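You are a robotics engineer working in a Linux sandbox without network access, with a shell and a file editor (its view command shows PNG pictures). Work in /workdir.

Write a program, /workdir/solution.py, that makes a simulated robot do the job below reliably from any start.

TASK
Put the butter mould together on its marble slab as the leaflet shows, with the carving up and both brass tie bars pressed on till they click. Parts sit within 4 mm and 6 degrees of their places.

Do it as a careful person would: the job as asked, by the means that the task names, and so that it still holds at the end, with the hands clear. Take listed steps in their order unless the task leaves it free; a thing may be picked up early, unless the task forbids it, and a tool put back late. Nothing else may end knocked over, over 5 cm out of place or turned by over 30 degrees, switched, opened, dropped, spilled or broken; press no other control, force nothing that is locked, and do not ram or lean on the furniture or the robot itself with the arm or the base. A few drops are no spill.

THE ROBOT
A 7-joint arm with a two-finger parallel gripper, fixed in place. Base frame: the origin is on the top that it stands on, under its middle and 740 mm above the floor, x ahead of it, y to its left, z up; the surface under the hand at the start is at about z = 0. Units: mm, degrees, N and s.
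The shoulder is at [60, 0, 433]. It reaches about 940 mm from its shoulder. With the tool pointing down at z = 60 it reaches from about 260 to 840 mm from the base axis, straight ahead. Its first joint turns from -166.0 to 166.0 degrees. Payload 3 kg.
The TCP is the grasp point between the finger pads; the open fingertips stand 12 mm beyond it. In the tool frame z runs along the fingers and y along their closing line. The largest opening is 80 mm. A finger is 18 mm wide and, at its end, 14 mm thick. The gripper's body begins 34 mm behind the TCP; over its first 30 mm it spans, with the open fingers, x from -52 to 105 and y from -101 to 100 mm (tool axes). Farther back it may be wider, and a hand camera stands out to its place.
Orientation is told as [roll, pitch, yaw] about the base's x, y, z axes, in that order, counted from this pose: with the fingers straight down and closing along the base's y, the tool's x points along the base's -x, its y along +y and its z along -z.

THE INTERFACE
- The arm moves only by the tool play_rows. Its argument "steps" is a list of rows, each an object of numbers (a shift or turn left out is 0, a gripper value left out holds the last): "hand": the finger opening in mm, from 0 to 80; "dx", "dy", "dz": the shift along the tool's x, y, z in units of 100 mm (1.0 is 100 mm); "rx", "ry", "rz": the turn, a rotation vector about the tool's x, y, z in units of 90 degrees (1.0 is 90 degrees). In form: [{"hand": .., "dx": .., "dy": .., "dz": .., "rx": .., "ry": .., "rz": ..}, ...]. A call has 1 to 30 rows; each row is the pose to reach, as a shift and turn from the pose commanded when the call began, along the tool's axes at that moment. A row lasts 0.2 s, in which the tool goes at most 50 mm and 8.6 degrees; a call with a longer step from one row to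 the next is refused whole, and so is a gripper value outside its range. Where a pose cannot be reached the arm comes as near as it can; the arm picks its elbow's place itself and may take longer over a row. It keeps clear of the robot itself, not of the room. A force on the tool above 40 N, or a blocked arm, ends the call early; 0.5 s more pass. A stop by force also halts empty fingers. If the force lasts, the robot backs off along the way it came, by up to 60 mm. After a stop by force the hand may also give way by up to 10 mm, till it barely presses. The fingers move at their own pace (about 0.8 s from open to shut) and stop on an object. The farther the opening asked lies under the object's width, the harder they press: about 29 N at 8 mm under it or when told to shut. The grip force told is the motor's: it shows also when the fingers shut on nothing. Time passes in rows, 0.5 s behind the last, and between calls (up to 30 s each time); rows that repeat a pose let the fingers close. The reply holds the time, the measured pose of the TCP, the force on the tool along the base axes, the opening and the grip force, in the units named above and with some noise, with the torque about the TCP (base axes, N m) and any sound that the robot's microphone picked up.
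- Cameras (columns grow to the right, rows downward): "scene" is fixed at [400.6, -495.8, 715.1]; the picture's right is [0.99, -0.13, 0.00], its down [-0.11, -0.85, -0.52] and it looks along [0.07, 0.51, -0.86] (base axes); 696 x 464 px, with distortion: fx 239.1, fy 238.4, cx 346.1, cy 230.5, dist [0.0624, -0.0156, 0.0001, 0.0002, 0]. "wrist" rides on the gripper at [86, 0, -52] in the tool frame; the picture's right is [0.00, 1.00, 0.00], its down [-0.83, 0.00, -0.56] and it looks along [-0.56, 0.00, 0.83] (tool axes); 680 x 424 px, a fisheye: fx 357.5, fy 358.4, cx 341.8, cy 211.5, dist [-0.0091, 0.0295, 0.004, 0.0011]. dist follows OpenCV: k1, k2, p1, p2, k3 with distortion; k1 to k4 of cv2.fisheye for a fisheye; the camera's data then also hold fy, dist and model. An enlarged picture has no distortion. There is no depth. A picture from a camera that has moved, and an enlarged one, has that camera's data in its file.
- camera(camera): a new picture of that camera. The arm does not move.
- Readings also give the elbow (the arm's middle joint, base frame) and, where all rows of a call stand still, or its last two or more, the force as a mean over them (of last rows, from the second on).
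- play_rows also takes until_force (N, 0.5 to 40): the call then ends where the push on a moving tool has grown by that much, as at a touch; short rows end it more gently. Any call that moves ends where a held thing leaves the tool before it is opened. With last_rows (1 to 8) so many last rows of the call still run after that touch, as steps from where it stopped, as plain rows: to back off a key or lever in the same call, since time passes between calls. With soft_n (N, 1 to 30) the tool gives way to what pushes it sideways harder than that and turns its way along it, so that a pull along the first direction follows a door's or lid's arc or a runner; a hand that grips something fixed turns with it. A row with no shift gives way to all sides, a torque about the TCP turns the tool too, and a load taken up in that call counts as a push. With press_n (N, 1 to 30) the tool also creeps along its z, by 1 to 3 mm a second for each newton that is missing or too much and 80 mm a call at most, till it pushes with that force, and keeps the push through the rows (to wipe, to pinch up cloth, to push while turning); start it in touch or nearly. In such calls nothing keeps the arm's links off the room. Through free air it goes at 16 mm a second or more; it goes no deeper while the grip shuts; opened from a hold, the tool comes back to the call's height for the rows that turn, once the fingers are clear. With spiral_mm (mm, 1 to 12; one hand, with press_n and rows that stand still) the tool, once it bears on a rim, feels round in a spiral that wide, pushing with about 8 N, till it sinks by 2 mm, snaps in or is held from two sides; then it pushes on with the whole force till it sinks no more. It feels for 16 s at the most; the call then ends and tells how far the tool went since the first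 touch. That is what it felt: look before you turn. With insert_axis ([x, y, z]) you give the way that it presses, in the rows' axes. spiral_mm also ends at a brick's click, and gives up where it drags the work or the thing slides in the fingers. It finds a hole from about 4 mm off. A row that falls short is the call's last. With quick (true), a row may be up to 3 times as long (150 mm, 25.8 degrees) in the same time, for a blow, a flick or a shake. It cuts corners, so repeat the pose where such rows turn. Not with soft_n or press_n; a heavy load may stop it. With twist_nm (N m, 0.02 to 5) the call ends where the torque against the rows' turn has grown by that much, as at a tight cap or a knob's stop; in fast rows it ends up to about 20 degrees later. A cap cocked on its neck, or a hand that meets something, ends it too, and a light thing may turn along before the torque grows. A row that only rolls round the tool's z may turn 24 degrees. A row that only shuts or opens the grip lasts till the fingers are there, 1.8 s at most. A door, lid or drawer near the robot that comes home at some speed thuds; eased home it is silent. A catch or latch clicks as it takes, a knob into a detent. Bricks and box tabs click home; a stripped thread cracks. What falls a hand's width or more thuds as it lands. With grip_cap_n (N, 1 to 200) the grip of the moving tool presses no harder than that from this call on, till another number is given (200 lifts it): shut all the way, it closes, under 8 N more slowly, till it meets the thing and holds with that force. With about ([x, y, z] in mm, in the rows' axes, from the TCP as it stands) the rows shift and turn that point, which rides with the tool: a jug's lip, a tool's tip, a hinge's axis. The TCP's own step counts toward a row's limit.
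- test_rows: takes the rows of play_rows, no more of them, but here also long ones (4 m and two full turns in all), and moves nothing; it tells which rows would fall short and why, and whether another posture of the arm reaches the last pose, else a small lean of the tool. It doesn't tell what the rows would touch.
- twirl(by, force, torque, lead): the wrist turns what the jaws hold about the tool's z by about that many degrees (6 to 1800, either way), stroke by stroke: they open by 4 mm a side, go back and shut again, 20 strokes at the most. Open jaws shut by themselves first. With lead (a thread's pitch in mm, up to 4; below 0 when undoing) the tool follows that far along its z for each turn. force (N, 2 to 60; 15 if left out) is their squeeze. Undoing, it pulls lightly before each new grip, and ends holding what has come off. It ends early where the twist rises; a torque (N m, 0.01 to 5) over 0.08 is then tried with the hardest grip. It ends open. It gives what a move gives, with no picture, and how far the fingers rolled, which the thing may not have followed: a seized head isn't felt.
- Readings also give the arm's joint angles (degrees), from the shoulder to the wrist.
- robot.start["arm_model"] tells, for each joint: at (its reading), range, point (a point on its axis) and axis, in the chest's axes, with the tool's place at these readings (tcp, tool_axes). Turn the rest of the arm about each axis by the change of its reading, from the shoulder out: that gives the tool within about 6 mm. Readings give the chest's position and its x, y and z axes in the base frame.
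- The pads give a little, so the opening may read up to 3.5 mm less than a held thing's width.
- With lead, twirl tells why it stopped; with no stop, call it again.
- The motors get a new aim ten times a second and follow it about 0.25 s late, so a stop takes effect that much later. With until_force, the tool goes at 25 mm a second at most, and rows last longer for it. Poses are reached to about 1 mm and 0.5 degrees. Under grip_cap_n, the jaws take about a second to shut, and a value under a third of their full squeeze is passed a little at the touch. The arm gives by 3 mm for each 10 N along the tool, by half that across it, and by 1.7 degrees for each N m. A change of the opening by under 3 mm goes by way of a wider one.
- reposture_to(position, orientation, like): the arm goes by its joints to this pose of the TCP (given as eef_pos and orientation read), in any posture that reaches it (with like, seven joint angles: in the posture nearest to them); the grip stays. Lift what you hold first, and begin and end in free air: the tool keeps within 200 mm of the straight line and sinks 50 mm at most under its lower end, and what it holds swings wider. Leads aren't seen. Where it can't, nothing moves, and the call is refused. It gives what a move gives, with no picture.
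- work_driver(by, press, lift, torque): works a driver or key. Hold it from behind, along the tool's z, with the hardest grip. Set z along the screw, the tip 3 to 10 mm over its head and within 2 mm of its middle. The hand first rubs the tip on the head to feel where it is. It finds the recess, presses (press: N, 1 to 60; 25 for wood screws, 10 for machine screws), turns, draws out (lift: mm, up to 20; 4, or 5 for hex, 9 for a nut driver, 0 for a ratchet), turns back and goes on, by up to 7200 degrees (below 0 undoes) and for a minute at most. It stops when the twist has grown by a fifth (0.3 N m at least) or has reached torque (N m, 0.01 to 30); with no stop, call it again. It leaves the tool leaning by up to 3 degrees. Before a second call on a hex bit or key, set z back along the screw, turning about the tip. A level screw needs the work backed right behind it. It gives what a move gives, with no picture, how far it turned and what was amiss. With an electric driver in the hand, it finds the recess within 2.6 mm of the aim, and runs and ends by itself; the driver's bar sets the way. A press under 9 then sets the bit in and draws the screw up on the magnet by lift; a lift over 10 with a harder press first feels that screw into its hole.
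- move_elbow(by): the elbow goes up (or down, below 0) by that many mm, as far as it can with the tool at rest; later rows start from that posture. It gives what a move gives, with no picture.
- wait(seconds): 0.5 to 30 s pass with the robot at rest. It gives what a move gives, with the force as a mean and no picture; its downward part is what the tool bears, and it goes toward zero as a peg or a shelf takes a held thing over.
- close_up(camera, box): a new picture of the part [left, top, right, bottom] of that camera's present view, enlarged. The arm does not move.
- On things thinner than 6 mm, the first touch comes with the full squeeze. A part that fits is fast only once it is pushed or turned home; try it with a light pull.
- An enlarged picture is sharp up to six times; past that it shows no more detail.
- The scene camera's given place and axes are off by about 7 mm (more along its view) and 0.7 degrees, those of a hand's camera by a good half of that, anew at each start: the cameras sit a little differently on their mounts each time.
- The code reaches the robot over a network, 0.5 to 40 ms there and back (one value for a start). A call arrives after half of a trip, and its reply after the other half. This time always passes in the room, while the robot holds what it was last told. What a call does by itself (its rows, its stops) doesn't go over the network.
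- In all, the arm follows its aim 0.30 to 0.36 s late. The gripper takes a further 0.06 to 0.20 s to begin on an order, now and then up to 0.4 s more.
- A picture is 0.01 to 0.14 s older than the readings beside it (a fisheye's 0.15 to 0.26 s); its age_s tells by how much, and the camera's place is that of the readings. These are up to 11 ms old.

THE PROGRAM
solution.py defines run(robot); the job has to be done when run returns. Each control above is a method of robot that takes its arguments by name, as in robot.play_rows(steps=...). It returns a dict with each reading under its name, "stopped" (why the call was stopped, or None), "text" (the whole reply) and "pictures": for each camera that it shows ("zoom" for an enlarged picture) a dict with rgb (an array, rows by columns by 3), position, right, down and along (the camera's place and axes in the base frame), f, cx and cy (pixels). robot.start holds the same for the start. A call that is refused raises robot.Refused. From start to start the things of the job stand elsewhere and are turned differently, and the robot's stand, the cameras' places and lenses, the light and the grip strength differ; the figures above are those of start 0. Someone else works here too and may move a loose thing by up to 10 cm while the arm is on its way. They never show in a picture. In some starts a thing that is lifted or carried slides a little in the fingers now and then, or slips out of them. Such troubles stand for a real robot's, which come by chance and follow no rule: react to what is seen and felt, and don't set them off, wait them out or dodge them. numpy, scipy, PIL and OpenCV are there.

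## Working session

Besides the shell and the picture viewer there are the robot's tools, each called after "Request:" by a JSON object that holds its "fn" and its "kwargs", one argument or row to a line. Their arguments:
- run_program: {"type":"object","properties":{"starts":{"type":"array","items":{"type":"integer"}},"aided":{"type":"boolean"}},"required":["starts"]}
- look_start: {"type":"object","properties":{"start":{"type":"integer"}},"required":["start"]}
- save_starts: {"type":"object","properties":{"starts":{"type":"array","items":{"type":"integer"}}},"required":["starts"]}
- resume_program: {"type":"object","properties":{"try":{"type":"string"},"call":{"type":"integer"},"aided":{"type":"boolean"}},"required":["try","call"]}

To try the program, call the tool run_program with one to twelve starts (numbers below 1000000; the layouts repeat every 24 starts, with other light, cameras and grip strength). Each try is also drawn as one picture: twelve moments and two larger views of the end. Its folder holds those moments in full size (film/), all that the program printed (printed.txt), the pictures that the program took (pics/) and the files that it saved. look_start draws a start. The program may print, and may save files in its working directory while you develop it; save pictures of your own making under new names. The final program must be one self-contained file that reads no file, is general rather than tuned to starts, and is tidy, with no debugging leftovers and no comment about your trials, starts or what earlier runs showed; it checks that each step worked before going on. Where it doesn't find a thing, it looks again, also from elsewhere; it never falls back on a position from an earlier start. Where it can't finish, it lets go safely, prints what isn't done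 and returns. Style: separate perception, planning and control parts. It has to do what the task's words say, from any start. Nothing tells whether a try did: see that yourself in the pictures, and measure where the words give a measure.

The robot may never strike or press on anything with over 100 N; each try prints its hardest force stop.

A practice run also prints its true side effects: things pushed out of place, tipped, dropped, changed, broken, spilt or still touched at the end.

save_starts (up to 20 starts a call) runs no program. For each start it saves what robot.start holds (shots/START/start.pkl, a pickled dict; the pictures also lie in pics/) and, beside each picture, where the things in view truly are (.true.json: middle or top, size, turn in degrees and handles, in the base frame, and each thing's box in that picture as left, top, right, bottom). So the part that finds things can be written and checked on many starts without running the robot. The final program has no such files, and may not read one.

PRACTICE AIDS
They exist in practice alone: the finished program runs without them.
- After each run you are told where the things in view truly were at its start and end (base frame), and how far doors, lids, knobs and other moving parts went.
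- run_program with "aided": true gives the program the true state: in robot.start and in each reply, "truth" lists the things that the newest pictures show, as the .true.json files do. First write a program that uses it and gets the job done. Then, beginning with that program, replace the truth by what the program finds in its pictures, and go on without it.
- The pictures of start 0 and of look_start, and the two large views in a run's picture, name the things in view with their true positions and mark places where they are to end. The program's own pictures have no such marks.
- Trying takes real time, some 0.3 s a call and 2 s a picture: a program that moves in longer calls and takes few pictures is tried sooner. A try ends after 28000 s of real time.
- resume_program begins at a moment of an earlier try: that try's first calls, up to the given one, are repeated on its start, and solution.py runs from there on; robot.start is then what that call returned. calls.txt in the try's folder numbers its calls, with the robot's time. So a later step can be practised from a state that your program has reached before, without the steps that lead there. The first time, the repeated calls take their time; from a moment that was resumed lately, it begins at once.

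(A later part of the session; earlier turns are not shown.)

View /workdir/v/a.png

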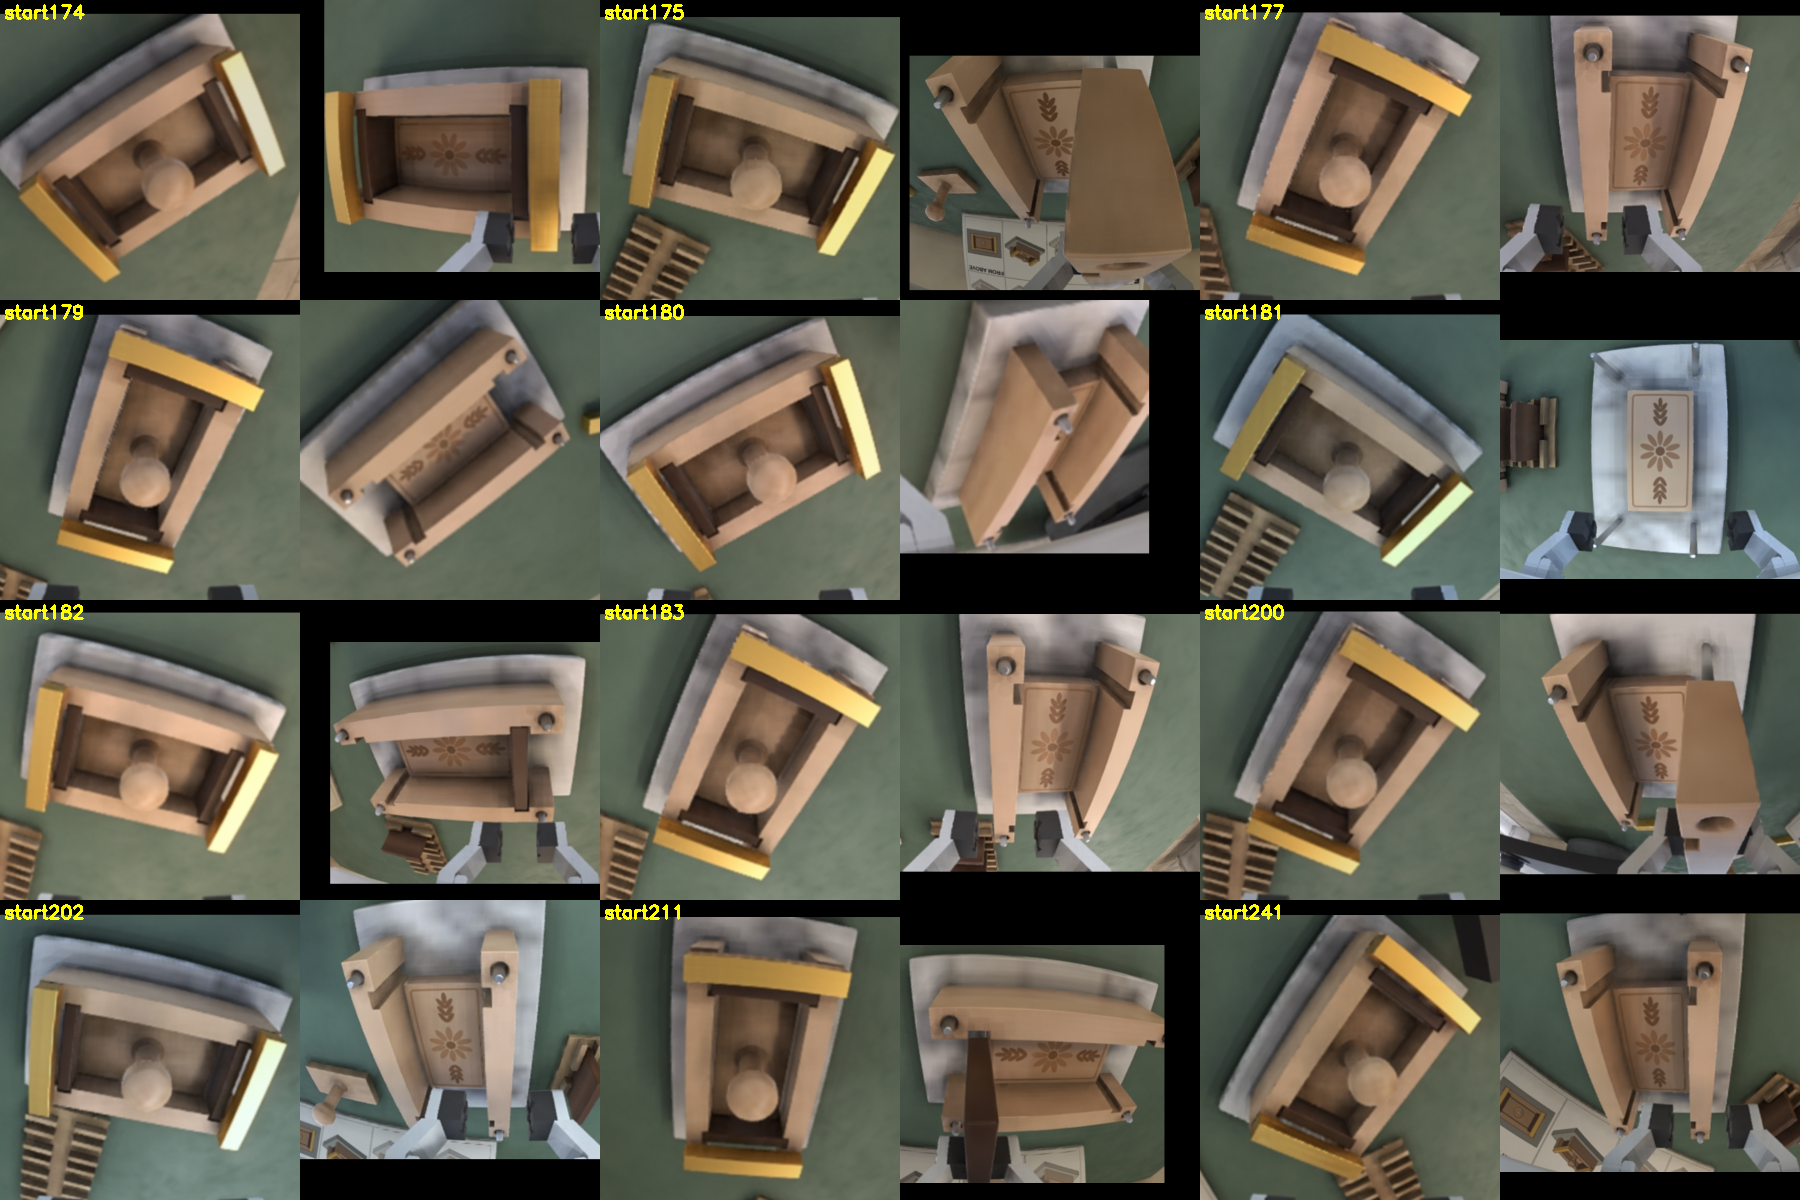

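```bash
cd /workdir && cat chk.py; ls runs/043_start180 runs/043_start180/pics | head -60; for r in 174 181 241; do echo == $r; cat runs/043_start$r/printed.txt | head -60; done
```

```text
import sys,glob,json,os
import numpy as np,cv2
from PIL import Image
sys.path.insert(0,'/workdir')
from dev import *
# last wrist picture, and the last one before the press goes in, cropped round the slab
def pics(run): return sorted(glob.glob(run+'/pics/*_wrist.json'),key=lambda f:int(os.path.basename(f).split('_')[0]))
ims=[]
for arg in sys.argv[1:]:
    run,x,y=arg.split(':'); c=np.array([float(x),float(y),45.]); fs=pics('runs/'+run); row=[]
    def crop(f):
        v=View(load_pic(f[:-5]),Lens(),[]); d=np.linalg.norm(v.eye()-c)
        if not v.sees(c[None],margin=10)[0] or d>420: return None
        q=v.project(c[None])[0]; R=int(357*120/d); M=np.float32([[100/R,0,100-q[0]*100/R],[0,100/R,100-q[1]*100/R]])
        return cv2.warpAffine(v.rgb.astype(np.uint8),M*1.5,(300,300))
    cs=[i for i in map(crop,fs[len(fs)//3:]) if i is not None]
    mid=cs[len(cs)//3]; last=cs[-2].copy(); cv2.putText(last,run[4:],(4,18),0,0.6,(255,255,0),2); ims+=[last,mid]
montage(ims,'v/a.png',6)
runs/043_start180:
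calls.txt
film
film.png
pics
printed.txt
solution.py

runs/043_start180/pics:
000_scene.json
000_scene.png
000_wrist.json
000_wrist.png
006_wrist.json
006_wrist.png
010_wrist.json
010_wrist.png
015_wrist.json
015_wrist.png
020_wrist.json
020_wrist.png
025_wrist.json
025_wrist.png
028_wrist.json
028_wrist.png
033_wrist.json
033_wrist.png
038_wrist.json
038_wrist.png
043_wrist.json
043_wrist.png
048_wrist.json
048_wrist.png
055_wrist.json
055_wrist.png
056_zoom.json
056_zoom.png
059_wrist.json
059_wrist.png
060_zoom.json
060_zoom.png
064_wrist.json
064_wrist.png
065_zoom.json
065_zoom.png
068_wrist.json
068_wrist.png
069_zoom.json
069_zoom.png
073_wrist.json
073_wrist.png
077_wrist.json
077_wrist.png
085_wrist.json
085_wrist.png
100_wrist.json
100_wrist.png
108_wrist.json
108_wrist.png
122_wrist.json
== 174
Trying again: the hand was held up on its way
Trying again: the hand was held up on its way
Trying again: the hand was held up on its way
Trying again: the hand was held up on its way
Trying again: the hand was held up on its way
The butter mould is put together.
== 181
Trying again: the slab was not where it seemed to be
Trying again: the carved plate does not sit in its place
Trying again: the carved plate does not sit in its place
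Trying again: the fingers missed the tie bar
The butter mould is put together.
== 241
Trying again: the tie bar slipped out of the fingers
The butter mould is put together.
```

```bash
cd /workdir && for r in 181 241; do echo == $r; grep -n -i "force\|stop" runs/043_start$r/calls.txt | grep -v until_force | head; wc -l runs/043_start$r/calls.txt; head -5 runs/043_start$r/calls.txt | cut -c1-300; done; wc -l src/*
```

```text
== 181
683 runs/043_start181/calls.txt
1 1.1 s play_rows
2 4.2 s play_rows
3 5.2 s wait
4 5.2 s camera
5 8.5 s play_rows
== 241
510 runs/043_start241/calls.txt
1 1.1 s play_rows
2 4.2 s play_rows
3 5.2 s wait
4 5.2 s camera
5 8.5 s play_rows
   165 src/a_geometry.py
   193 src/b_models.py
   322 src/c_vision.py
   193 src/ca_fallen.py
   502 src/d_scene.py
   652 src/e_planning.py
   353 src/f_control.py
   332 src/g_job.py
  2712 total
```

```bash
cd /workdir && cat src/f_control.py
```

```text
# ======================================================================================
# Control
# ======================================================================================


class Trouble(Exception):
    """A step did not work."""


class Slip(Trouble):
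    """The held part has left the fingers."""


class Arm:
    """The robot's own controls, in terms of poses."""

    ROW_TURN = 7.0
    ROWS = 30

    def __init__(self, robot):
        self.robot = robot
        self.clicks = 0         # how many catches were heard to take, less those heard to come loose
        self.read(robot.start)

    def read(self, reply):
        self.pose = shift(*reply["eef_pos"])
        self.pose[:3, :3] = Rotation.from_euler("xyz", reply["orientation"], degrees=True).as_matrix()
        self.pose = self.pose @ TOOL_DOWN
        self.joints = np.array(reply["joint angles"], float)
        self.opening = reply["opening"]
        self.stopped = reply.get("stopped")
        sounds = " ".join(line for line in reply["text"].splitlines() if line.startswith("heard"))
        self.clicks += sounds.count("snap") + sounds.count("click") - sounds.count("pop")

    def ask(self, control, **arguments):
        try:
            return control(**arguments)
        except self.robot.Refused as refusal:
            raise Trouble(f"the robot refused: {refusal}") from None

    def rest(self):
        self.read(self.ask(self.robot.wait, seconds=0.5))

    def picture(self):
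        """A picture of the hand's camera, taken once the arm has come to rest."""
        self.rest()
        return self.ask(self.robot.camera, camera="wrist")["pictures"]["wrist"]

    def enlarged(self, box):
        return self.ask(self.robot.close_up, camera="wrist", box=box)["pictures"]["zoom"]

    def play(self, steps, hand=None, **options):
        """Runs rows, given as poses in the tool's present frame."""
        rows = []
        for step in steps:
            values = np.r_[step[:3, 3] / 100, rotation_vector(step) / 90]
            rows.append(dict(zip(("dx", "dy", "dz", "rx", "ry", "rz"), values.tolist())))
            if hand is not None:
                rows[-1]["hand"] = float(hand)
        self.read(self.ask(self.robot.play_rows, steps=rows, **options))

    def grip(self, opening):
        self.play([np.eye(4)] * 4, min(opening, WIDEST))

    def glide(self, target, stride=15.0, **options):
        """Goes straight to the target, `stride` mm a row; tells whether it got there without being stopped."""
        while True:
            step = inverse(self.pose) @ target
            distance, angle = gap(self.pose, target)
            count = int(np.ceil(max(distance / stride, angle / min(self.ROW_TURN, stride), 1)))
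            self.play([blend(np.eye(4), step, (row + 1) / count) for row in range(min(count, self.ROWS))], **options)
            left = gap(self.pose, target)[0]
            if self.stopped or (left < 6 and count <= self.ROWS) or left > distance - stride:
                return not self.stopped and left < 6

    def follow(self, poses):
        """Goes through poses that are one row apart; tells whether it got to the end."""
        for leg in np.array_split(poses, -(-len(poses) // 24)) if poses else ():
            self.play([inverse(self.pose) @ pose for pose in leg])
            if self.stopped or not is_near(self.pose, leg[-1], 6, 1.4):
                return False
        return True

    def settle(self, target, tolerance, **options):
        """Takes out the error that joint friction leaves after a move; tells whether nothing stopped it."""
        for _ in range(6):
            if is_near(self.pose, target, tolerance, 0.7 * tolerance):
                break
            if not self.glide(blend(self.pose, target, 0.7), 4, **options):
                return False
        return True

    def swing(self, pose, joints):
        """Goes by the joints, if the robot finds a way."""
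        orientation = Rotation.from_matrix((pose @ TOOL_DOWN)[:3, :3]).as_euler("xyz", degrees=True)
        with suppress(self.robot.Refused):
            self.read(self.robot.reposture_to(position=pose[:3, 3].tolist(), orientation=orientation.tolist(),
                                              like=joints.tolist()))

    def vertical(self):
        """The way down, in the tool's frame."""
        return (-self.pose[2, :3]).tolist()


class Hand:
    """Moves about, looks, and takes and puts parts; it knows what it holds."""

    def __init__(self, robot, scene, planner):
        self.arm = Arm(robot)
        self.scene = scene
        self.planner = planner
        self.lens = Lens()
        self.held = None        # the part between the fingers
        self.grip = None        # the tool's pose in that part's frame
        self.held_up = None     # the place where it met something, till it has looked there

    def load(self):
        return moved(self.held.shape.blocks, inverse(self.grip)) if self.held else []

    def clearance(self):
        return self.planner.clearance(self.arm.opening, self.held, load=self.load())

    def check_hold(self):
        """Keeps the held part's pose up to date, and notices when it is gone."""
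        if self.held:
            self.held.pose = self.arm.pose @ inverse(self.grip)
            if self.arm.opening < 0.6 * width_at(self.held.shape, self.grip):
                part, self.held = self.held, None
                self.scene.forget(part)
                self.arm.grip(0)
                raise Slip(f"the {part.shape.name} slipped out of the fingers")

    # ---- moving

    def check_way(self, arrived):
        if not arrived:
            self.arm.rest()
        self.check_hold()
        if not arrived:
            self.held_up = self.arm.pose[:3, 3]
            raise Trouble("the hand was held up on its way")

    def move(self, target, stride=15.0, **options):
        self.check_way(self.arm.glide(target, stride, **options))

    def settle(self, target, tolerance):
        self.check_way(self.arm.settle(target, tolerance, until_force=8))

    def rise(self, height):
        self.move(shift(z=height) @ self.arm.pose, 8)

    def back_off(self):
        """Draws the open hand back from a part; if the arm cannot go that way, upward."""
        start = self.arm.pose
        ways = (start @ shift(z=-HOVER), shift(z=HOVER) @ start @ shift(z=-HOVER / 2), shift(z=1.5 * HOVER) @ start)
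        self.check_way(any(self.arm.glide(target, 8) for target in ways))

    def set_opening(self, opening):
        """Sets the empty fingers; if something is in their way, they first get clear of it."""
        self.arm.grip(opening)
        if self.arm.opening > opening + 3:
            self.arm.grip(self.arm.opening + RELEASE)
            self.back_off()
            self.arm.grip(opening)

    def travel(self, goal):
        """Goes to a pose by a way that keeps clear of the known things."""
        clearance = self.clearance()
        way_in = clearance.way_out(goal)
        if way_in is None:
            raise Trouble("there is no way to the next pose")
        if is_near(self.arm.pose, goal, 60, 25) and clearance.can_glide([self.arm.pose, goal]):
            way_in = [goal, goal]
        else:
            self.cruise(way_in[-1], clearance)
        for corner in way_in[-2::-1]:
            if not is_near(self.arm.pose, corner, 2, 1):
                self.move(corner, 10, **({"until_force": 12} if clearance.lowest(corner) < CRUISE - 5 else {}))

    def cruise(self, pose, clearance):
        """Gets out into the open and goes to a roomy pose; if the arm keeps falling short, from a plain posture."""
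        for attempt in range(4):
            for corner in (clearance.way_out(self.arm.pose) or [self.arm.pose, shift(z=40) @ self.arm.pose])[1:]:
                if not is_near(self.arm.pose, corner, 2, 1):
                    self.arm.glide(corner, 15)
                    self.check_hold()
            if attempt == 2:
                self.swing(clearance.unfolding(self.arm.joints))
            route = clearance.route(self.arm.pose, pose)
            arrived = route is not None and self.arm.follow(route)
            self.check_way(not (route and self.arm.stopped))
            self.straighten(clearance)
            if arrived:
                return
        raise Trouble("the arm finds no way")

    def straighten(self, clearance):
        """Takes out, in small steps and with the tool at rest, the twist that the arm gathers as it follows rows."""
        pose, joints = self.arm.pose, clearance.posture(self.arm.pose)
        if joints is not None:
            count = int(np.abs(joints - self.arm.joints).max() / 30 + 0.5)
            self.swing((pose, like) for like in np.linspace(self.arm.joints, joints, count + 1)[1:])

    def swing(self, stations):
        """Goes by the joints through some poses, each in a given posture."""
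        for pose, joints in stations:
            self.arm.swing(pose, joints)
            self.check_hold()

    # ---- looking

    def look(self):
        picture = self.arm.picture()
        self.check_hold()
        view = View(picture, self.lens, moved(finger_blocks(self.arm.opening), self.arm.pose) + ROBOT_FOOT)
        self.scene.check_parts(view, self.held)
        return view

    def look_closely(self, view, points):
        """An enlargement of the part of the present view that shows the points."""
        pixels = view.project(points)
        low = np.maximum(pixels.min(axis=0) - 12, 0)
        high = np.minimum(pixels.max(axis=0) + 12, (view.width, view.height))
        return View(self.arm.enlarged([int(value) for value in (*low, *high)]), self.lens, view.covers)

    def look_from(self, pose):
        self.travel(pose)
        return self.look().behind(moved(self.load(), self.arm.pose))

    def look_at(self, target, distance, swerve=0.0, pitch=10.0):
        """A view of a point from about this distance, or None; the heading is counted from the way outward."""
        bearing = self.planner.kinematics.bearing(target)
        pose = self.clearance().viewpoint(target, distance, bearing + swerve, pitch)
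        return None if pose is None else self.look_from(pose)

    def look_at_held(self):
        """Measures how the held part sits between the fingers; gives the view."""
        view = self.look()
        if self.scene.locate_held(self.held, self.arm.pose, [view]):
            self.grip = inverse(self.held.pose) @ self.arm.pose
        else:
            self.arm.grip(0)
            self.check_hold()
        return view

    # ---- handling parts

    def take(self, grasp):
        """From its hover pose, grasps a part and lifts it."""
        part, pick = grasp.part, grasp.pick()
        self.move(pick @ shift(z=-0.6 * HOVER), 5, until_force=8)
        self.settle(pick @ shift(z=-0.6 * HOVER), 1.2)
        if self.arm.glide(pick, 3, until_force=6):
            self.arm.settle(pick, 0.8, until_force=8)
        self.check_way(is_near(self.arm.pose, pick, 3.5, 3))
        self.arm.grip(0)
        if self.arm.stopped:
            self.arm.glide(shift(z=2) @ self.arm.pose, 2)
            self.arm.grip(0)
        if self.arm.stopped or abs(self.arm.opening - grasp.width()) > 4:
            self.arm.grip(max(grasp.opening(), self.arm.opening + RELEASE))
            self.scene.forget(part)
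            self.back_off()
            raise Trouble(f"the fingers missed the {part.shape.name}")
        error = inverse(pick) @ self.arm.pose
        self.held, self.grip = part, grasp.grip @ shift(error[0, 3], 0, error[2, 3])
        self.move(shift(z=25) @ self.arm.pose, 4)
        self.move(shift(z=HOVER) @ pick, 10)

    def let_go(self):
        part, self.held = self.held, None
        self.arm.grip(width_at(part.shape, self.grip) + RELEASE)

    def lower(self, target, depth, stride, force):
        """Goes straight down till the hand is `depth` under the target, or meets something; tells the height left."""
        start = (self.arm.pose - target)[2, 3]
        for height in np.linspace(start, -depth, int(np.ceil(abs(start + depth) / (12 * stride))) + 1)[1:]:
            aim = blend(shift(z=target[2, 3] - self.arm.pose[2, 3]) @ self.arm.pose, target, 0.6)
            self.arm.glide(shift(z=height) @ aim, stride, until_force=force)
            self.check_hold()
            if self.arm.stopped:
                break
        return (self.arm.pose - target)[2, 3]

    def feel_in(self):
        """Feels for the opening under the held part; tells whether it did so without straying."""
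        start = self.arm.pose
        self.arm.play([np.eye(4)] * 3, press_n=5, spiral_mm=3.5, insert_axis=self.arm.vertical())
        self.check_hold()
        return np.linalg.norm((self.arm.pose - start)[:2, 3]) < 6

    def enter(self, target, entry):
        """Lowers the held part into a seat that begins `entry` above the target; tells whether it went in."""
        slack = min(5, entry - 4)
        if self.lower(shift(z=entry) @ target, 4, 0.9, 4) > -3 and self.arm.stopped and not self.feel_in():
            return False
        return self.lower(target, 4, 1.5, 8) < slack or (self.feel_in() and self.lower(target, 4, 1.5, 8) < slack + 1)

    def put_down(self, place):
        """From above it, sets the held part down at a place on the table."""
        part, target = self.held, place @ self.grip
        self.lower(shift(z=10) @ target, 0, 5, 5)
        if not self.arm.stopped:
            self.settle(shift(z=10) @ target, 0.6)
            self.lower(target, 10, 1.0, 3)
        height = (self.arm.pose - target)[2, 3]
        self.let_go()
        part.pose = settled(part.shape, place)
        if part.misses or abs(height) > 4 or lowest(part.blocks()) > 0.5 or np.abs(part.pose[2, :3]).max() < 0.999:
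            self.scene.forget(part)
        self.back_off()

    def put_down_here(self):
        """Sets the held part on whatever is under it."""
        self.put_down(shift(z=-lowest(self.held.blocks())) @ self.held.pose)

    def drag(self, touch, step):
        """Presses on a part's top and draws it along, as long as the fingertips stay on it and nothing stops them."""
        self.lower(touch, 8, 1.0, 4)
        stride = 2.5 * self.arm.pose[:3, :3].T @ unit(step)
        rows = [shift(*count * stride) for count in (0, 0, 1, 2, 3, 4, 5, 6)]
        for _ in range(round(np.linalg.norm(step) / 15)):
            if self.arm.pose[2, 3] < touch[2, 3] - 6:
                break
            self.arm.play(rows, press_n=8, insert_axis=self.arm.vertical())
            if self.arm.stopped:
                break

    def slide(self, slide):
        """From its hover pose, moves a part along the table with the shut fingertips."""
        part, touch = slide.part, slide.part.pose @ slide.touch
        self.move(shift(z=15) @ touch, 4, until_force=6)
        if slide.on_top:
            self.drag(touch, slide.step)
        else:
            self.move(touch, 2, until_force=4)
            self.arm.glide(shift(*slide.step) @ touch, 3, until_force=8)
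            self.arm.glide(shift(*-4 * unit(slide.step)) @ self.arm.pose, 2)
        part.pose = shift(*(self.arm.pose - touch)[:2, 3]) @ part.pose
        self.scene.forget(part)
        self.rise(40)

    def press_on(self, touch, force):
        """Presses with the shut fingertips where the pose `touch` has them; tells how far above it they stopped."""
        self.set_opening(0)
        self.travel(shift(z=40) @ touch)
        self.lower(shift(z=12) @ touch, 0, 3, 5)
        self.lower(touch, 6, 1.2, 4)
        height = self.lower(touch, 12, 1.2, force)
        self.rise(40 - height)
        return height
```

```bash
cd /workdir && cat src/g_job.py; cat dbg.py; cat build.sh lg.sh tr.sh
```

```text
# ======================================================================================
# The job
# ======================================================================================


class Job:
    PATIENCE = 30       # moves that may be made without getting a further part in

    def __init__(self, robot):
        self.scene = Scene()
        self.planner = Planner(Kinematics(robot.start), self.scene)
        self.hand = Hand(robot, self.scene, self.planner)
        self.arm = self.hand.arm
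        self.surveys = self.searches = 0
        self.keep_clear = None      # the place of a part whose neighbour is being put aside
        self.stuck = False          # whether a part in the mould has withstood pressing

    @contextmanager
    def heading_for(self, pose):
        """If the steps toward a pose of the tool fail, another way will be planned the next time."""
        try:
            yield
        except Trouble as trouble:
            if not isinstance(trouble, Slip):
                self.planner.shunned.append(pose)
            raise

    # ---- finding things

    def survey(self):
        """Views of the whole table, from other places each time."""
        poses = list(self.planner.survey_poses((0, 9, -9, 18, -18)[self.surveys % 5]))
        self.surveys += 1
        if gap(self.arm.pose, poses[0])[0] > gap(self.arm.pose, poses[3])[0]:
            poses = poses[3::-1] + poses[:3:-1]
        views = [self.hand.look_from(pose) for pose in poses if self.hand.clearance().way_out(pose)]
        if not views:
            raise Trouble("there is no place to view the table from")
        return views

    def views_round(self, target, distance, swerves, pitches=(10,)):
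        views = [self.hand.look_at(target, distance, swerve, pitch)
                 for swerve, pitch in zip(swerves, itertools.cycle(pitches))]
        return [view for view in views if view is not None]

    def explore(self):
        """Finds the things, and learns the camera's errors on the slab."""
        if self.arm.pose[2, 3] < 380:
            self.hand.move(shift(z=400 - self.arm.pose[2, 3]) @ self.arm.pose, 40)
        views = self.survey()
        self.hand.lens.learn_table(views)
        self.scene.find_room(views)
        if not self.scene.find_slab(views):
            raise Trouble("the slab was not found")
        self.calibrate()
        self.scene.find_stand(views)
        if self.scene.stand:
            views += self.views_round(self.scene.stand.middle() + 20 * UP, 300, (-60, 60))
            self.scene.find_stand(views)
        self.scene.find_parts(views)
        self.scene.leads = [(shape, None) for shape in Scene.KIT for _ in range(self.scene.missing(shape))]
        self.scene.explored = True

    def calibrate(self):
        slab, views = self.scene.slab, []
        for distance, swerve, pitch in ((330, -90, 15), (400, 0, 30), (230, 0, 10), (330, 90, 15)):
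            view = self.hand.look_at(slab.middle(), distance, swerve, pitch)
            if view is not None:
                views.append(self.hand.look_closely(view, corners_of(slab.blocks())))
        fit = calibrate_mount(slab.pose, views) if views else Fit(slab.pose)
        if fit.support < Scene.SUPPORT:
            self.hand.lens.mount, self.scene.slab = np.zeros(6), None
            raise Trouble("the slab was not where it seemed to be")
        self.scene.set_slab(fit.pose)

    def search(self, shape, place):
        """Looks for a missing part: first round the place where it was last known, then all over the table."""
        if self.scene.missing(shape) and (place is None or not self.search_near(shape, place)):
            places = self.scene.strays(shape, self.survey())
            places += [thing.middle() for thing in (self.scene.stand, self.scene.slab) if thing is not None]
            if not any(self.search_near(shape, place) for place in places):
                print(f"No {shape.name} was found so far.")

    def search_near(self, shape, place):
        """Looks round a place, from other sides each time; tells whether the part was found."""
        swerves = np.array([-100, 0, 100]) + (0, 25, -25)[self.searches % 3]
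        self.searches += 1
        views = self.views_round(place, 320, swerves, (0, -15, 0))
        self.scene.follow_stand(views)
        seats = self.planner.free_seats(shape) if shape is self.scene.next_shape() and not self.stuck else []
        part = self.scene.find_fallen(shape, place, views, seats) if views else None
        if part is None:
            return False
        if np.linalg.norm((part.middle() - place)[:2]) > 70 or part.attitude() != UPRIGHT or shape in MARKS:
            heading = yaw_of(part.pose) - self.planner.kinematics.bearing(part.middle())
            closer = self.views_round(part.middle(), 220, sorted(wrap(heading + np.array([-90, 90]))), (-10,))
            self.scene.remove(part)
            part = self.scene.find_fallen(shape, part.middle(), views + closer, seats)
            if part is None:
                return False
            if shape in MARKS:
                self.scene.orient(part, views + closer)
        seat = self.planner.seat_under(part) if seats else None
        self.scene.review(part.blocks(), views, part)
        if seat is not None:
            self.scene.build_in(part, seat)
            self.press_home(part)
        return True

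    def find_mould(self):
        """Looks for the slab round its last place, then all over the table; for that, the hand is emptied first."""
        views = self.views_round(self.scene.slab.middle(), 380, (-70, 0, 70))
        if self.scene.locate_mould(views) or self.scene.find_slab(views):
            return
        if self.hand.held is not None:
            self.keep_clear = self.scene.slab.middle()
            self.put_aside()
        elif not self.scene.find_slab(self.survey()):
            self.scene.slab_lost = False
            raise Trouble("the slab was not found again")

    def look_round(self):
        """Looks again at what the hand holds, and at the things round the place where it was held up."""
        place, self.hand.held_up = self.hand.held_up * (1, 1, 0) + 20 * UP, None
        if self.hand.held is not None:
            self.hand.look_at_held()
        views = self.views_round(place, 380, (-70, 70))
        self.scene.follow_stand(views)
        self.scene.review([Box(shift(*place), np.full(3, 110.0))], views, self.hand.held)

    def sight(self, part, pose):
        """Goes to a pose near a part and looks; tells whether it and its neighbours were about as expected."""
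        before, views = part.pose, [self.hand.look_from(pose)]
        if not self.scene.locate(part, views, 8):
            self.scene.forget(part)
            raise Trouble(f"the {part.shape.name} is no longer at its place")
        if part.shape is PLATE and part.attitude() == UPRIGHT:
            self.scene.orient(part, views)
        return is_near(before, part.pose, 15, 12) and not self.scene.leads

    # ---- taking a part

    def fetch(self, shape):
        """Makes one move toward holding a part of this shape; what has fallen is seen to first."""
        parts = self.scene.loose(shape)
        parts = (list(filter(self.scene.on_slab, self.scene.loose()))
                 or [part for part in parts if part.attitude() != UPRIGHT] or parts)
        plan = self.planner.next_move(parts)
        if plan is None:
            self.planner.shunned.clear()
            self.scene.forget(parts[0])
            raise Trouble(f"the {parts[0].shape.name} cannot be reached")
        move, part = plan
        self.keep_clear = None if move.part is part else part.middle()
        (self.take if isinstance(move, Grasp) else self.slide)(move)

    def take(self, grasp):
        self.hand.set_opening(grasp.opening())
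        with self.heading_for(grasp.pick()):
            if self.sight(grasp.part, grasp.hover()) and self.planner.can_pick(grasp, margin=0.5):
                self.hand.take(grasp)
                self.stuck = False

    def slide(self, slide):
        self.hand.set_opening(0)
        with self.heading_for(slide.part.pose @ slide.touch):
            if self.sight(slide.part, slide.hover()):
                self.hand.slide(slide)

    def put_aside(self):
        """Sets the held part on the table, as upright as its grip allows."""
        hand, part = self.hand, self.hand.held
        place = self.planner.parking(part, hand.grip, self.keep_clear)
        if place is None:
            self.planner.shunned.clear()
            raise Trouble(f"there is no room to put the {part.shape.name} down")
        with self.heading_for(place @ hand.grip):
            grip = hand.grip
            hand.travel(shift(z=HOVER) @ place @ grip)
            hand.look_at_held()
            if is_near(grip, hand.grip, 12, 8) and self.planner.can_put_down(part, hand.grip, place):
                hand.put_down(place)

    # ---- building a part in

    def line_up(self, seat):
        """Brings the held part just over the entry of its seat; tells whether its grip still allows that."""
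        hand, part = self.hand, self.hand.held
        entry = HANDLING[part.shape].entry

        def gate():
            return shift(z=entry + GATE) @ self.scene.slab.pose @ seat

        for height in (max(CRUISE + 5 - gate()[2, 3], 30), 0, 0, 0):
            target = shift(z=height) @ gate() @ hand.grip
            if height and not hand.clearance().way_out(target):
                target = hand.clearance().way_out(gate() @ hand.grip)[-1]
            hand.travel(target)
            if not height:
                hand.settle(target, 0.5)
            seen = self.scene.locate_mould([hand.look_at_held()])
            if height and not seen:
                seen = self.scene.locate_mould(self.views_round(self.scene.slab.middle(), 300, (0,)))
            if not seen:
                self.scene.slab_lost = True
                raise Trouble("the slab was not seen at its place")
            if not self.planner.can_set(part, hand.grip, self.scene.slab.pose @ seat, entry):
                return False
            if is_near(part.pose, gate(), 1.5, 1.0):
                break
        hand.settle(gate() @ hand.grip, 0.4)
        return True

    def insert(self, seat):
        """Lowers the held part from the gate into its seat, and lets go of it."""
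        hand, part = self.hand, self.hand.held
        entry, target = HANDLING[part.shape].entry, self.scene.slab.pose @ seat @ hand.grip
        clicks = self.arm.clicks
        seated = hand.enter(target, entry)
        if part.shape is BAR:
            for force in (14, 21, 28):
                if seated and self.arm.clicks == clicks:
                    hand.lower(target, 12, 1.0, force)
            seated = self.arm.clicks > clicks
        height = (self.arm.pose - target)[2, 3]
        if not seated:
            part.misses += 1
            hand.rise(entry + GATE - height)
            raise Trouble(f"the {part.shape.name} did not go in")
        hand.let_go()
        self.scene.build_in(part, seat)
        hand.rise(max(entry + GATE, 30))
        if abs(height) > 2 or not self.scene.is_home(part, [hand.look()]):
            self.press_home(part)

    def press_home(self, part):
        """Presses on a part in the mould, and feels whether it then stands at its proper height."""
        if self.scene.slab_lost:
            self.find_mould()
        for x in HANDLING[part.shape].pressing:
            touch = first(self.planner.touches(part, [(x, 0)]))
            if touch is not None and not -5 < self.hand.press_on(touch, 22) + self.scene.slab.pose[2, 3] < 3:
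                self.stuck = True
                self.scene.forget(part)
                raise Trouble(f"the {part.shape.name} does not sit in its place")

    def bars_fast(self):
        return self.arm.clicks >= len(self.scene.built(BAR))

    def install(self, shape):
        """Makes one move toward having a further part of this shape in the mould."""
        if self.hand.held is not None:
            self.deliver(shape)
        elif self.scene.loose(shape):
            self.fetch(shape)
        else:
            self.search(shape, None)

    def deliver(self, shape):
        """Builds the held part in, if it has this shape and is held well for that; else sets it aside."""
        part = self.hand.held
        wanted = part.shape is shape and part.misses < 2 and self.keep_clear is None
        seat = self.planner.seat_for(part, self.hand.grip) if wanted else None
        if seat is None:
            self.put_aside()
            return
        with self.heading_for(self.scene.slab.pose @ seat @ self.hand.grip):
            lined_up = self.line_up(seat)
        if lined_up:
            self.insert(seat)

    def inspect(self):
        """Looks the finished mould over from two sides, and presses on what seems to stand proud."""
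        views = self.views_round(self.scene.slab.middle() + 50 * UP, 240, (-50, 50), (0,))
        for part in self.scene.built():
            if not self.scene.is_home(part, views) or (part.shape is BAR and not self.bars_fast()):
                self.press_home(part)

    # ---- the whole

    def assemble(self):
        """Tells whether the mould is finished."""
        moves = most = 0
        while moves < self.PATIENCE:
            moves += 1
            if len(self.scene.built()) > most:
                moves, most = 0, len(self.scene.built())
                self.planner.shunned.clear()
            try:
                if not self.scene.explored:
                    self.explore()
                elif self.hand.held_up is not None:
                    self.look_round()
                elif self.scene.slab_lost:
                    self.find_mould()
                elif self.scene.leads and self.hand.held is None:
                    self.search(*self.scene.leads[0])
                    del self.scene.leads[0]
                elif self.scene.next_shape() is not None:
                    self.install(self.scene.next_shape())
                else:
                    self.inspect()
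                    return True
            except Trouble as trouble:
                print(f"Trying again: {trouble}")
        return False

    def withdraw(self):
        """Puts down what is still in the hand, and moves the hand clear of the things."""
        for release in [self.put_aside] * 3 + [self.hand.put_down_here]:
            with suppress(Trouble):
                if self.hand.held is not None:
                    release()
        with suppress(Trouble):
            if self.scene.slab is not None:
                self.hand.look_at(self.scene.slab.middle(), 330)

    def report(self, inspected):
        undone = [f"{count - len(self.scene.built(shape))} {shape.name} not in place"
                  for shape, count in Scene.KIT.items() if len(self.scene.built(shape)) < count]
        undone += [] if self.bars_fast() else ["a tie bar has not clicked"]
        undone += [] if inspected else ["the last check"]
        print("Not done: " + "; ".join(undone) if undone else "The butter mould is put together.")


def run(robot):
    job = Job(robot)
    inspected = job.assemble()
    job.withdraw()
    job.report(inspected)


# ---- DEV ONLY
import pickle, time, traceback
np.set_printoptions(precision=1,suppress=True,linewidth=200)
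import builtins
_F=open('log.txt','w')
def print(*a,**k):
    builtins.print(*a,file=_F,flush=True)
    if not str(a[0]).startswith((' ','#','Trying')): builtins.print(*a)
_LOG=[]; _ST={'n':0,'truth':None,'t':0}
class _R:
    def __init__(s,r): s._r=r; s.start=r.start; s.Refused=r.Refused
    def __getattr__(s,name):
        f=getattr(s._r,name)
        def g(**k):
            _ST['n']+=1
            if _ST['n']>1150: raise SystemError('too many calls')
            try: d=f(**k)
            except s.Refused as e: print('   #%d REFUSED %s %s'%(_ST['n'],name,str(e)[:120])); raise
            if d.get('truth'): _ST['truth']=d['truth']
            _ST['t']=d.get('t',_ST['t'])
            keys=('t:','eef_pos','orientation','wrist_force','ft_torque','opening','gripper_force','joint angles','elbow','chest','mean force','truth','joints allow','stops so far')
            x=' | '.join(l[:170] for l in d['text'].split('\n') if l and not l.startswith(keys))
            if x and name not in('camera','close_up') and not (x.startswith('stopped in row') and 'as much as was asked' in x and 'heard' not in x):
                x=x.replace("the force on the tool changed by as much as was asked; the commanded pose now lies on the row's line","F")
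                print('   #%d %s pos %s op %s: %s'%(_ST['n'],name,d.get('eef_pos'),d.get('opening'),x[:330]))
            return d
        return g
def _fmt(a):
    if isinstance(a,Thing): return a.shape.name
    if isinstance(a,Shape): return a.name
    if isinstance(a,Grasp): return 'G(%s at %s grip %s %s roll %.0f)'%(a.part.shape.name,a.part.pose[:2,3],a.grip[:3,3],rotation_vector(a.grip@TOOL_DOWN),gap(a.grip,a.closing)[1])
    if isinstance(a,Slide): return 'Slide(%s at %s by %s)'%(a.part.shape.name,a.part.pose[:2,3],a.step[:2])
    if isinstance(a,np.ndarray) and a.shape==(4,4): return 'P(%s %.0f)'%(a[:3,3],yaw_of(a))
    if isinstance(a,Fit): return 'Fit(%s %.2f n%d d%.1f)'%(_fmt(a.pose),a.support,a.count,a.doubt)
    if isinstance(a,float): return '%.1f'%a
    if isinstance(a,list): return '[%d]'%len(a)
    return str(a)[:60]
def _trace(cls,name,post=None,pre=True):
    if not hasattr(cls,name): return
    f=getattr(cls,name)
    def g(self,*a,**k):
        if pre: print('#%d t%.0f %s(%s)'%(_ST['n'],_ST['t'],name,', '.join(map(_fmt,a))))
        before=post(self,a,None,None) if post else None
        r=f(self,*a,**k)
        if post: post(self,a,r,before if before is not None else 0)
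        return r
    setattr(cls,name,g)
def _d(A,B):
    d=inverse(A)@B; return np.r_[d[:3,3],rotation_vector(d)]
_last=[None]
_rp=refine_pose
def refine_pose(*a,**k):
    r=_rp(*a,**k); _last.append(r); del _last[:-12]; return r
def _sup(pose):
    f=[x for x in _last if x is not None and x.pose is pose]
    return 'sup %.2f n%d d%.1f'%(f[-1].support,f[-1].count,f[-1].doubt) if f else 'nofit '+' '.join('%.2f/%.1f'%(x.support,x.doubt) for x in _last[-2:] if x)
def _p_part(self,a,r,b):
    if b is None: return a[0].pose.copy()
    print('     %s -> %s %s %s'%(a[0].shape.name,r,_d(b,a[0].pose),_sup(a[0].pose)))
def _p_mould(self,a,r,b):
    if b is None: return self.slab.pose.copy()
    print('     mould -> %s %s z%.1f %s'%(r,_d(b,self.slab.pose)[[0,1,5]],self.slab.pose[2,3],_sup(self.slab.pose)))
def _p_seat(self,a,r,b):
    if b is not None: print('     seating %s %s'%(_d(self.slab.pose@a[0].seat,r.pose),_sup(r.pose)))
def _p_low(self,a,r,b):
    if b is not None: print('     lower -> %.1f %s'%(r,_d(a[0],self.arm.pose)[:2]))
def _p_scene(self,a,r,b):
    if b is not None: print('     scene:',', '.join('%s %s %.0f'%(t.shape.name,t.pose[:3,3].round(),yaw_of(t.pose)) for t in self.scene.things() if t.seat is None),'mount',self.hand.lens.mount)
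for _n in ('survey','calibrate','find_mould','take','put_aside','line_up','insert','press_home','inspect','look_round','withdraw','search','slide'): _trace(Job,_n)
for _n in ('explore',): _trace(Job,_n,_p_scene)
for _n in ('put_down','feel_in'): _trace(Hand,_n)
_trace(Hand,'lower',_p_low,False)
def _p_stand(self,a,r,b):
    if b is None: return self.stand.pose.copy()
    if gap(b,self.stand.pose)[0]>3: print('     stand moved',_d(b,self.stand.pose)[[0,1,5]])
_trace(Scene,'follow_stand',_p_stand,False)
_trace(Scene,'locate',_p_part,False); _trace(Scene,'locate_held',_p_part,False); _trace(Scene,'locate_mould',_p_mould,False); _trace(Scene,'seating',_p_seat,False)
def _p_cruise(self,a,r,b):
    if b is not None:
        q=self.planner.kinematics.solve(self.arm.pose)
        if q is None or np.abs(q-self.arm.joints).max()>25: print('     posture',self.arm.joints.round(),None if q is None else q.round())
_trace(Hand,'cruise',_p_cruise,False)
def _p_str(self,a,r,b):
    if b is None: return (self.arm.joints.round(),self.arm.pose,_ST['t'])
    if _ST['t']>b[2] and (gap(b[1],self.arm.pose)[0]>2 or _ST.get('v')): print('     straighten',b[0],'->',self.arm.joints.round(),'tool %.1f %.1f'%gap(b[1],self.arm.pose),'%.1fs'%(_ST['t']-b[2]))
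_trace(Hand,'straighten',_p_str,False)
_FALL=[]
_ff=Scene.find_fallen
def _ff2(self,shape,place,views,seats):
    things=[(t.shape.name,t.pose.copy(),t.seat,False) for t in self.things()]
    r=_ff(self,shape,place,views,seats)
    _FALL.append(dict(shape=shape.name,place=place,things=things,looks=[v.index for v in views],found=None if r is None else r.pose.copy(),n=_ST['n']))
    tr=[t for v in views for t in (_LOG[v.index]['truth'] or []) if shape.name in t['name']]
    tr=min(tr,key=lambda t:np.linalg.norm(np.subtract(t['centre'],place if r is None else r.middle())),default=None)
    print('     fallen %s ->'%shape.name,None if r is None else '%s att %d up %s'%(r.middle(),r.attitude(),(r.pose[2,:3]*100).round()),'true',tr and (tr['centre'],tr.get('tilt'),tr['foot_top_z']))
    return r
Scene.find_fallen=_ff2
def _p_or(self,a,r,b):
    if b is None: return a[0].pose.copy()
    print('     orient',['%.3f'%MARKS[a[0].shape](a[0].shape.turned(b,h),[v.behind(self.obstacles(a[0])) for v in a[1]]) for h in LOOKALIKES[a[0].shape]],'up',(a[0].pose[2,:3]*100).round())
_trace(Scene,'orient',_p_or,False)
_look=Hand.look
def _look2(self):
    v=_look(self); v.index=len(_LOG)
    _LOG.append(dict(n=_ST['n'],tool=self.arm.pose,opening=self.arm.opening,mount=self.lens.mount.copy(),table=self.lens.table.copy(),truth=_ST['truth'],
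        things=[(t.shape.name,t.pose.copy(),t.seat,t is self.held) for t in self.scene.things()],grip=self.grip,by=[f.name for f in traceback.extract_stack()[-5:-1]]))
    return v
Hand.look=_look2
_run=run
def run(robot):
    t0=time.process_time()
    try: _run(_R(robot))
    except SystemError as e: print('ABORT',e)
    finally:
        pickle.dump(_LOG,open('looks.pkl','wb')); pickle.dump(_FALL,open('falls.pkl','wb')); print('END calls',_ST['n'],'t',_ST['t'],'cpu %.0f'%(time.process_time()-t0))
_cp=Scene.check_parts
def _cp2(self,view,*w):
    b=list(self.parts); _cp(self,view,*w)
    for p in b:
        if p not in self.parts: print('     check_parts forgot',p.shape.name,p.middle(),'true',[t['centre'] for t in _ST['truth'] or [] if p.shape.name in t['name']])
Scene.check_parts=_cp2
#!/bin/bash
# build.sh [extra dev files]
cd /workdir; LC_ALL=C; export LC_ALL
cat $(ls src/*.py | sort) "$@" > solution.py && (cd /tmp && python3 -c "import sys; sys.path.insert(0,'/workdir'); import solution") && wc -l solution.py
#!/bin/bash
# lg.sh run from to : condensed log between call numbers
grep -v "lower ->\|posture \|scene:" runs/$1/log.txt | awk -v a=${2:-0} -v b=${3:-99999} '{ if (match($0,/^ *#[0-9]+/)) { n=substr($0,RSTART,RLENGTH); gsub(/[ #]/,"",n); n+=0 } if (n>=a && n<=b) print }' | sed 's/the commanded pose is now the measured one//; s/out of reach, approached as far as the arm can: row [0-9]*//; s/  */ /g' | cut -c1-${W:-200}
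#!/bin/bash
# tr.sh runs : troubles only
for r in "$@"; do echo "== $r"; ./lg.sh $r | grep "Trying\|FORCED\|fallen\|put_down\|press_home\|slide(\|No \|blocked\|above 40\|While\|find_mould\|orient\|meet the\|REFUSED\|check_parts" | awk '{k=$0; if (index($0,"fallen")) {sub(/.*true/,"",k)} else if (index($0,"orient")) {k="o" int(NR/8)} else {gsub(/^ *#[0-9]+ (t[0-9]+)?/,"",k); k=substr(k,1,45)}; c[k]++; if (c[k]<=(index($0,"Trying")?3:1)) print}' | cut -c1-${W:-140} | head -${N:-30}; done
```

View /workdir/runs/043_start180/film.png

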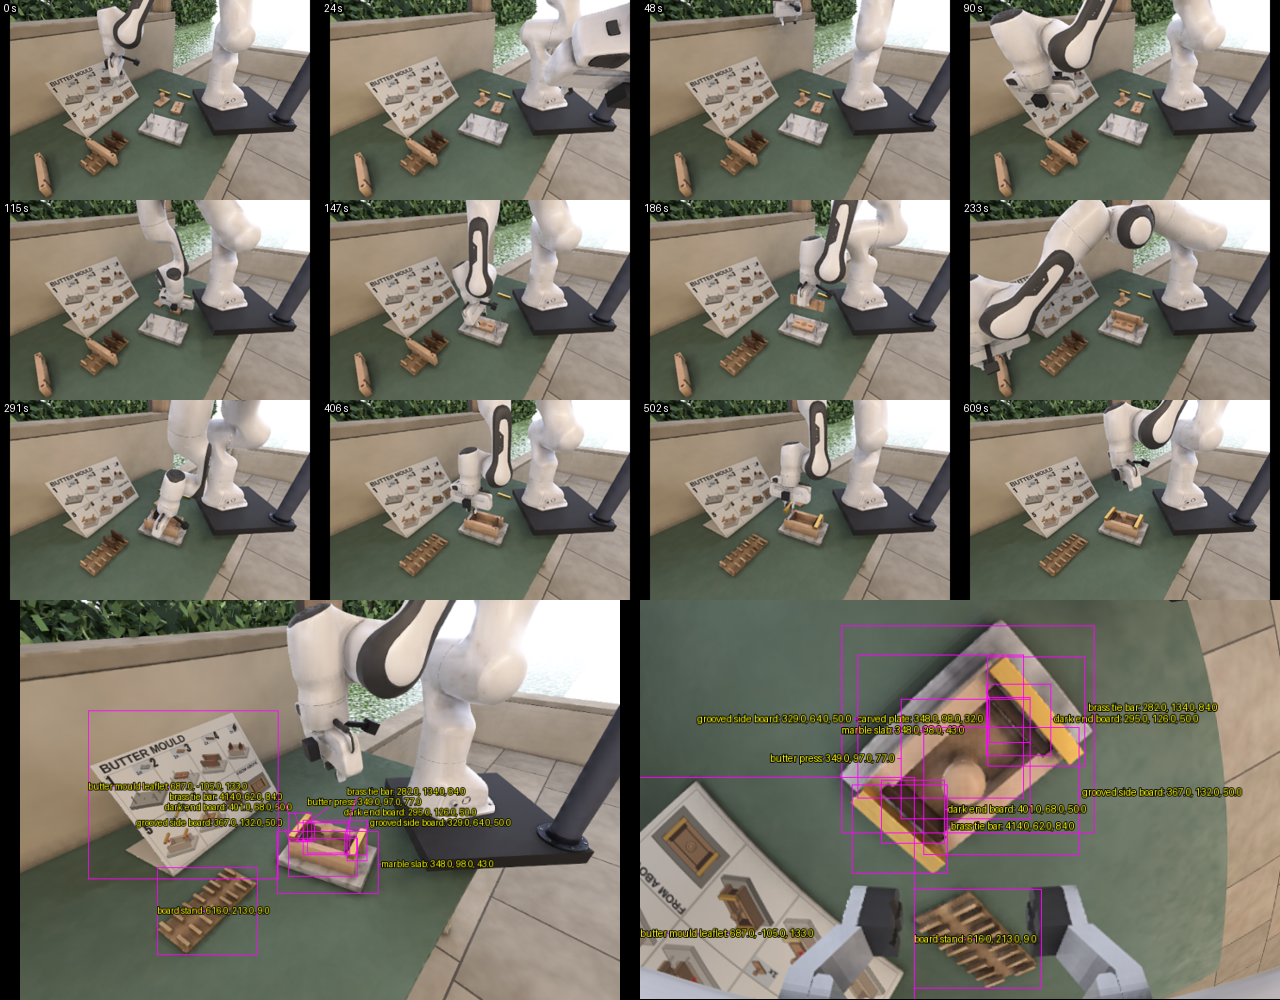

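```bash
cd /workdir && ./build.sh dbg.py && df -h /workdir | tail -1
```

```text
2835 solution.py
/dev/vda        252G  3.1G   79G   4% /
```

Request:
{"fn": "run_program", "kwargs": {
  "starts": [174,181,241],
  "aided": true
}}

```text
start 174: the program ran to its end; ended at 598 s after 391 calls; force stops 0; side effects: none; picture: runs/044_start174/film.png
truly, at the start (base frame, mm): marble slab middle [347.0, -46.0, 43.0], turned -51.0 degrees; carved plate middle [371.0, -286.0, 8.0], turned -179.0 degrees; grooved side board middle [834.0, -289.0, 26.0], turned 145.0 degrees; dark end board middle [587.0, -270.0, 32.0], turned 158.0 degrees; grooved side board middle [790.0, -123.0, 26.0], turned -17.0 degrees; dark end board middle [547.0, -254.0, 32.0], turned 158.0 degrees; butter press middle [181.0, -265.0, 37.0], turned 148.0 degrees; brass tie bar middle [32.0, -175.0, 8.0], turned 164.0 degrees; brass tie bar middle [58.0, -345.0, 8.0], turned -133.0 degrees; board stand middle [613.0, -281.0, 9.0], turned 158.0 degrees
truly, at the end (base frame, mm): marble slab middle [347.0, -46.0, 43.0], turned -51.0 degrees; grooved side board middle [317.0, -71.0, 50.0], turned -51.0 degrees; dark end board middle [384.0, -93.0, 50.0], turned 129.0 degrees; grooved side board middle [378.0, -21.0, 50.0], turned 129.0 degrees; dark end board middle [309.0, 0.0, 50.0], turned 129.0 degrees; butter press middle [347.0, -45.0, 77.0], turned 129.0 degrees; brass tie bar middle [300.0, 12.0, 84.0], turned -51.0 degrees; brass tie bar middle [394.0, -104.0, 84.0], turned -51.0 degrees; board stand middle [613.0, -281.0, 9.0], turned 158.0 degrees
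The butter mould is put together.
END calls 391 t 598.3 cpu 25

start 181: the program ran to its end; ended at 880 s after 536 calls; force stops 0; side effects: none; picture: runs/044_start181/film.png
truly, at the start (base frame, mm): marble slab middle [493.0, 222.0, 43.0], turned 131.0 degrees; carved plate middle [358.0, 100.0, 8.0], turned -115.0 degrees; grooved side board middle [736.0, 402.0, 32.0], turned 131.0 degrees; dark end board middle [660.0, 337.0, 32.0], turned -139.0 degrees; grooved side board middle [696.0, 368.0, 32.0], turned 131.0 degrees; dark end board middle [627.0, 308.0, 32.0], turned -139.0 degrees; butter press middle [420.0, -38.0, 37.0], turned 47.0 degrees; brass tie bar middle [251.0, -137.0, 8.0], turned -34.0 degrees; brass tie bar middle [352.0, -144.0, 8.0], turned -22.0 degrees
truly, at the end (base frame, mm): marble slab middle [493.0, 222.0, 43.0], turned 131.0 degrees; carved plate middle [493.0, 222.0, 32.0], turned -49.0 degrees; grooved side board middle [522.0, 247.0, 50.0], turned 131.0 degrees; dark end board middle [453.0, 266.0, 50.0], turned 131.0 degrees; grooved side board middle [463.0, 196.0, 50.0], turned -49.0 degrees; dark end board middle [532.0, 175.0, 50.0], turned 131.0 degrees; butter press middle [494.0, 221.0, 77.0], turned 131.0 degrees; brass tie bar middle [542.0, 165.0, 84.0], turned 131.0 degrees; brass tie bar middle [444.0, 279.0, 84.0], turned -49.0 degrees; butter mould leaflet middle [668.0, -30.0, 133.0], turned -128.0 degrees; board stand middle [679.0, 353.0, 9.0], turned -140.0 degrees
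The butter mould is put together.
END calls 536 t 880.4 cpu 42

start 241: the program ran to its end; ended at 936 s after 553 calls; force stops 0; side effects: none; picture: runs/044_start241/film.png
truly, at the start (base frame, mm): marble slab middle [249.0, 252.0, 43.0], turned -145.0 degrees; carved plate middle [216.0, 39.0, 8.0], turned -68.0 degrees; grooved side board middle [223.0, 685.0, 26.0], turned 0.0 degrees; dark end board middle [266.0, 463.0, 32.0], turned -87.0 degrees; grooved side board middle [464.0, 646.0, 26.0], turned 64.0 degrees; dark end board middle [268.0, 419.0, 32.0], turned -87.0 degrees; butter press middle [321.0, 38.0, 37.0], turned -100.0 degrees; brass tie bar middle [491.0, -26.0, 8.0], turned -62.0 degrees; brass tie bar middle [368.0, -87.0, 8.0], turned -145.0 degrees; board stand middle [265.0, 491.0, 9.0], turned -87.0 degrees
truly, at the end (base frame, mm): marble slab middle [249.0, 252.0, 43.0], turned -145.0 degrees; carved plate middle [250.0, 252.0, 32.0], turned 35.0 degrees; grooved side board middle [227.0, 284.0, 50.0], turned -145.0 degrees; dark end board middle [299.0, 287.0, 50.0], turned -146.0 degrees; grooved side board middle [272.0, 220.0, 50.0], turned 35.0 degrees; dark end board middle [201.0, 217.0, 50.0], turned -145.0 degrees; butter press middle [249.0, 251.0, 77.0], turned -145.0 degrees; brass tie bar middle [188.0, 209.0, 84.0], turned -144.0 degrees; brass tie bar middle [310.0, 296.0, 84.0], turned 35.0 degrees; butter mould leaflet middle [537.0, 278.0, 133.0], turned -99.0 degrees; board stand middle [264.0, 491.0, 9.0], turned -87.0 degrees
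The butter mould is put together.
END calls 553 t 936.5 cpu 78
```

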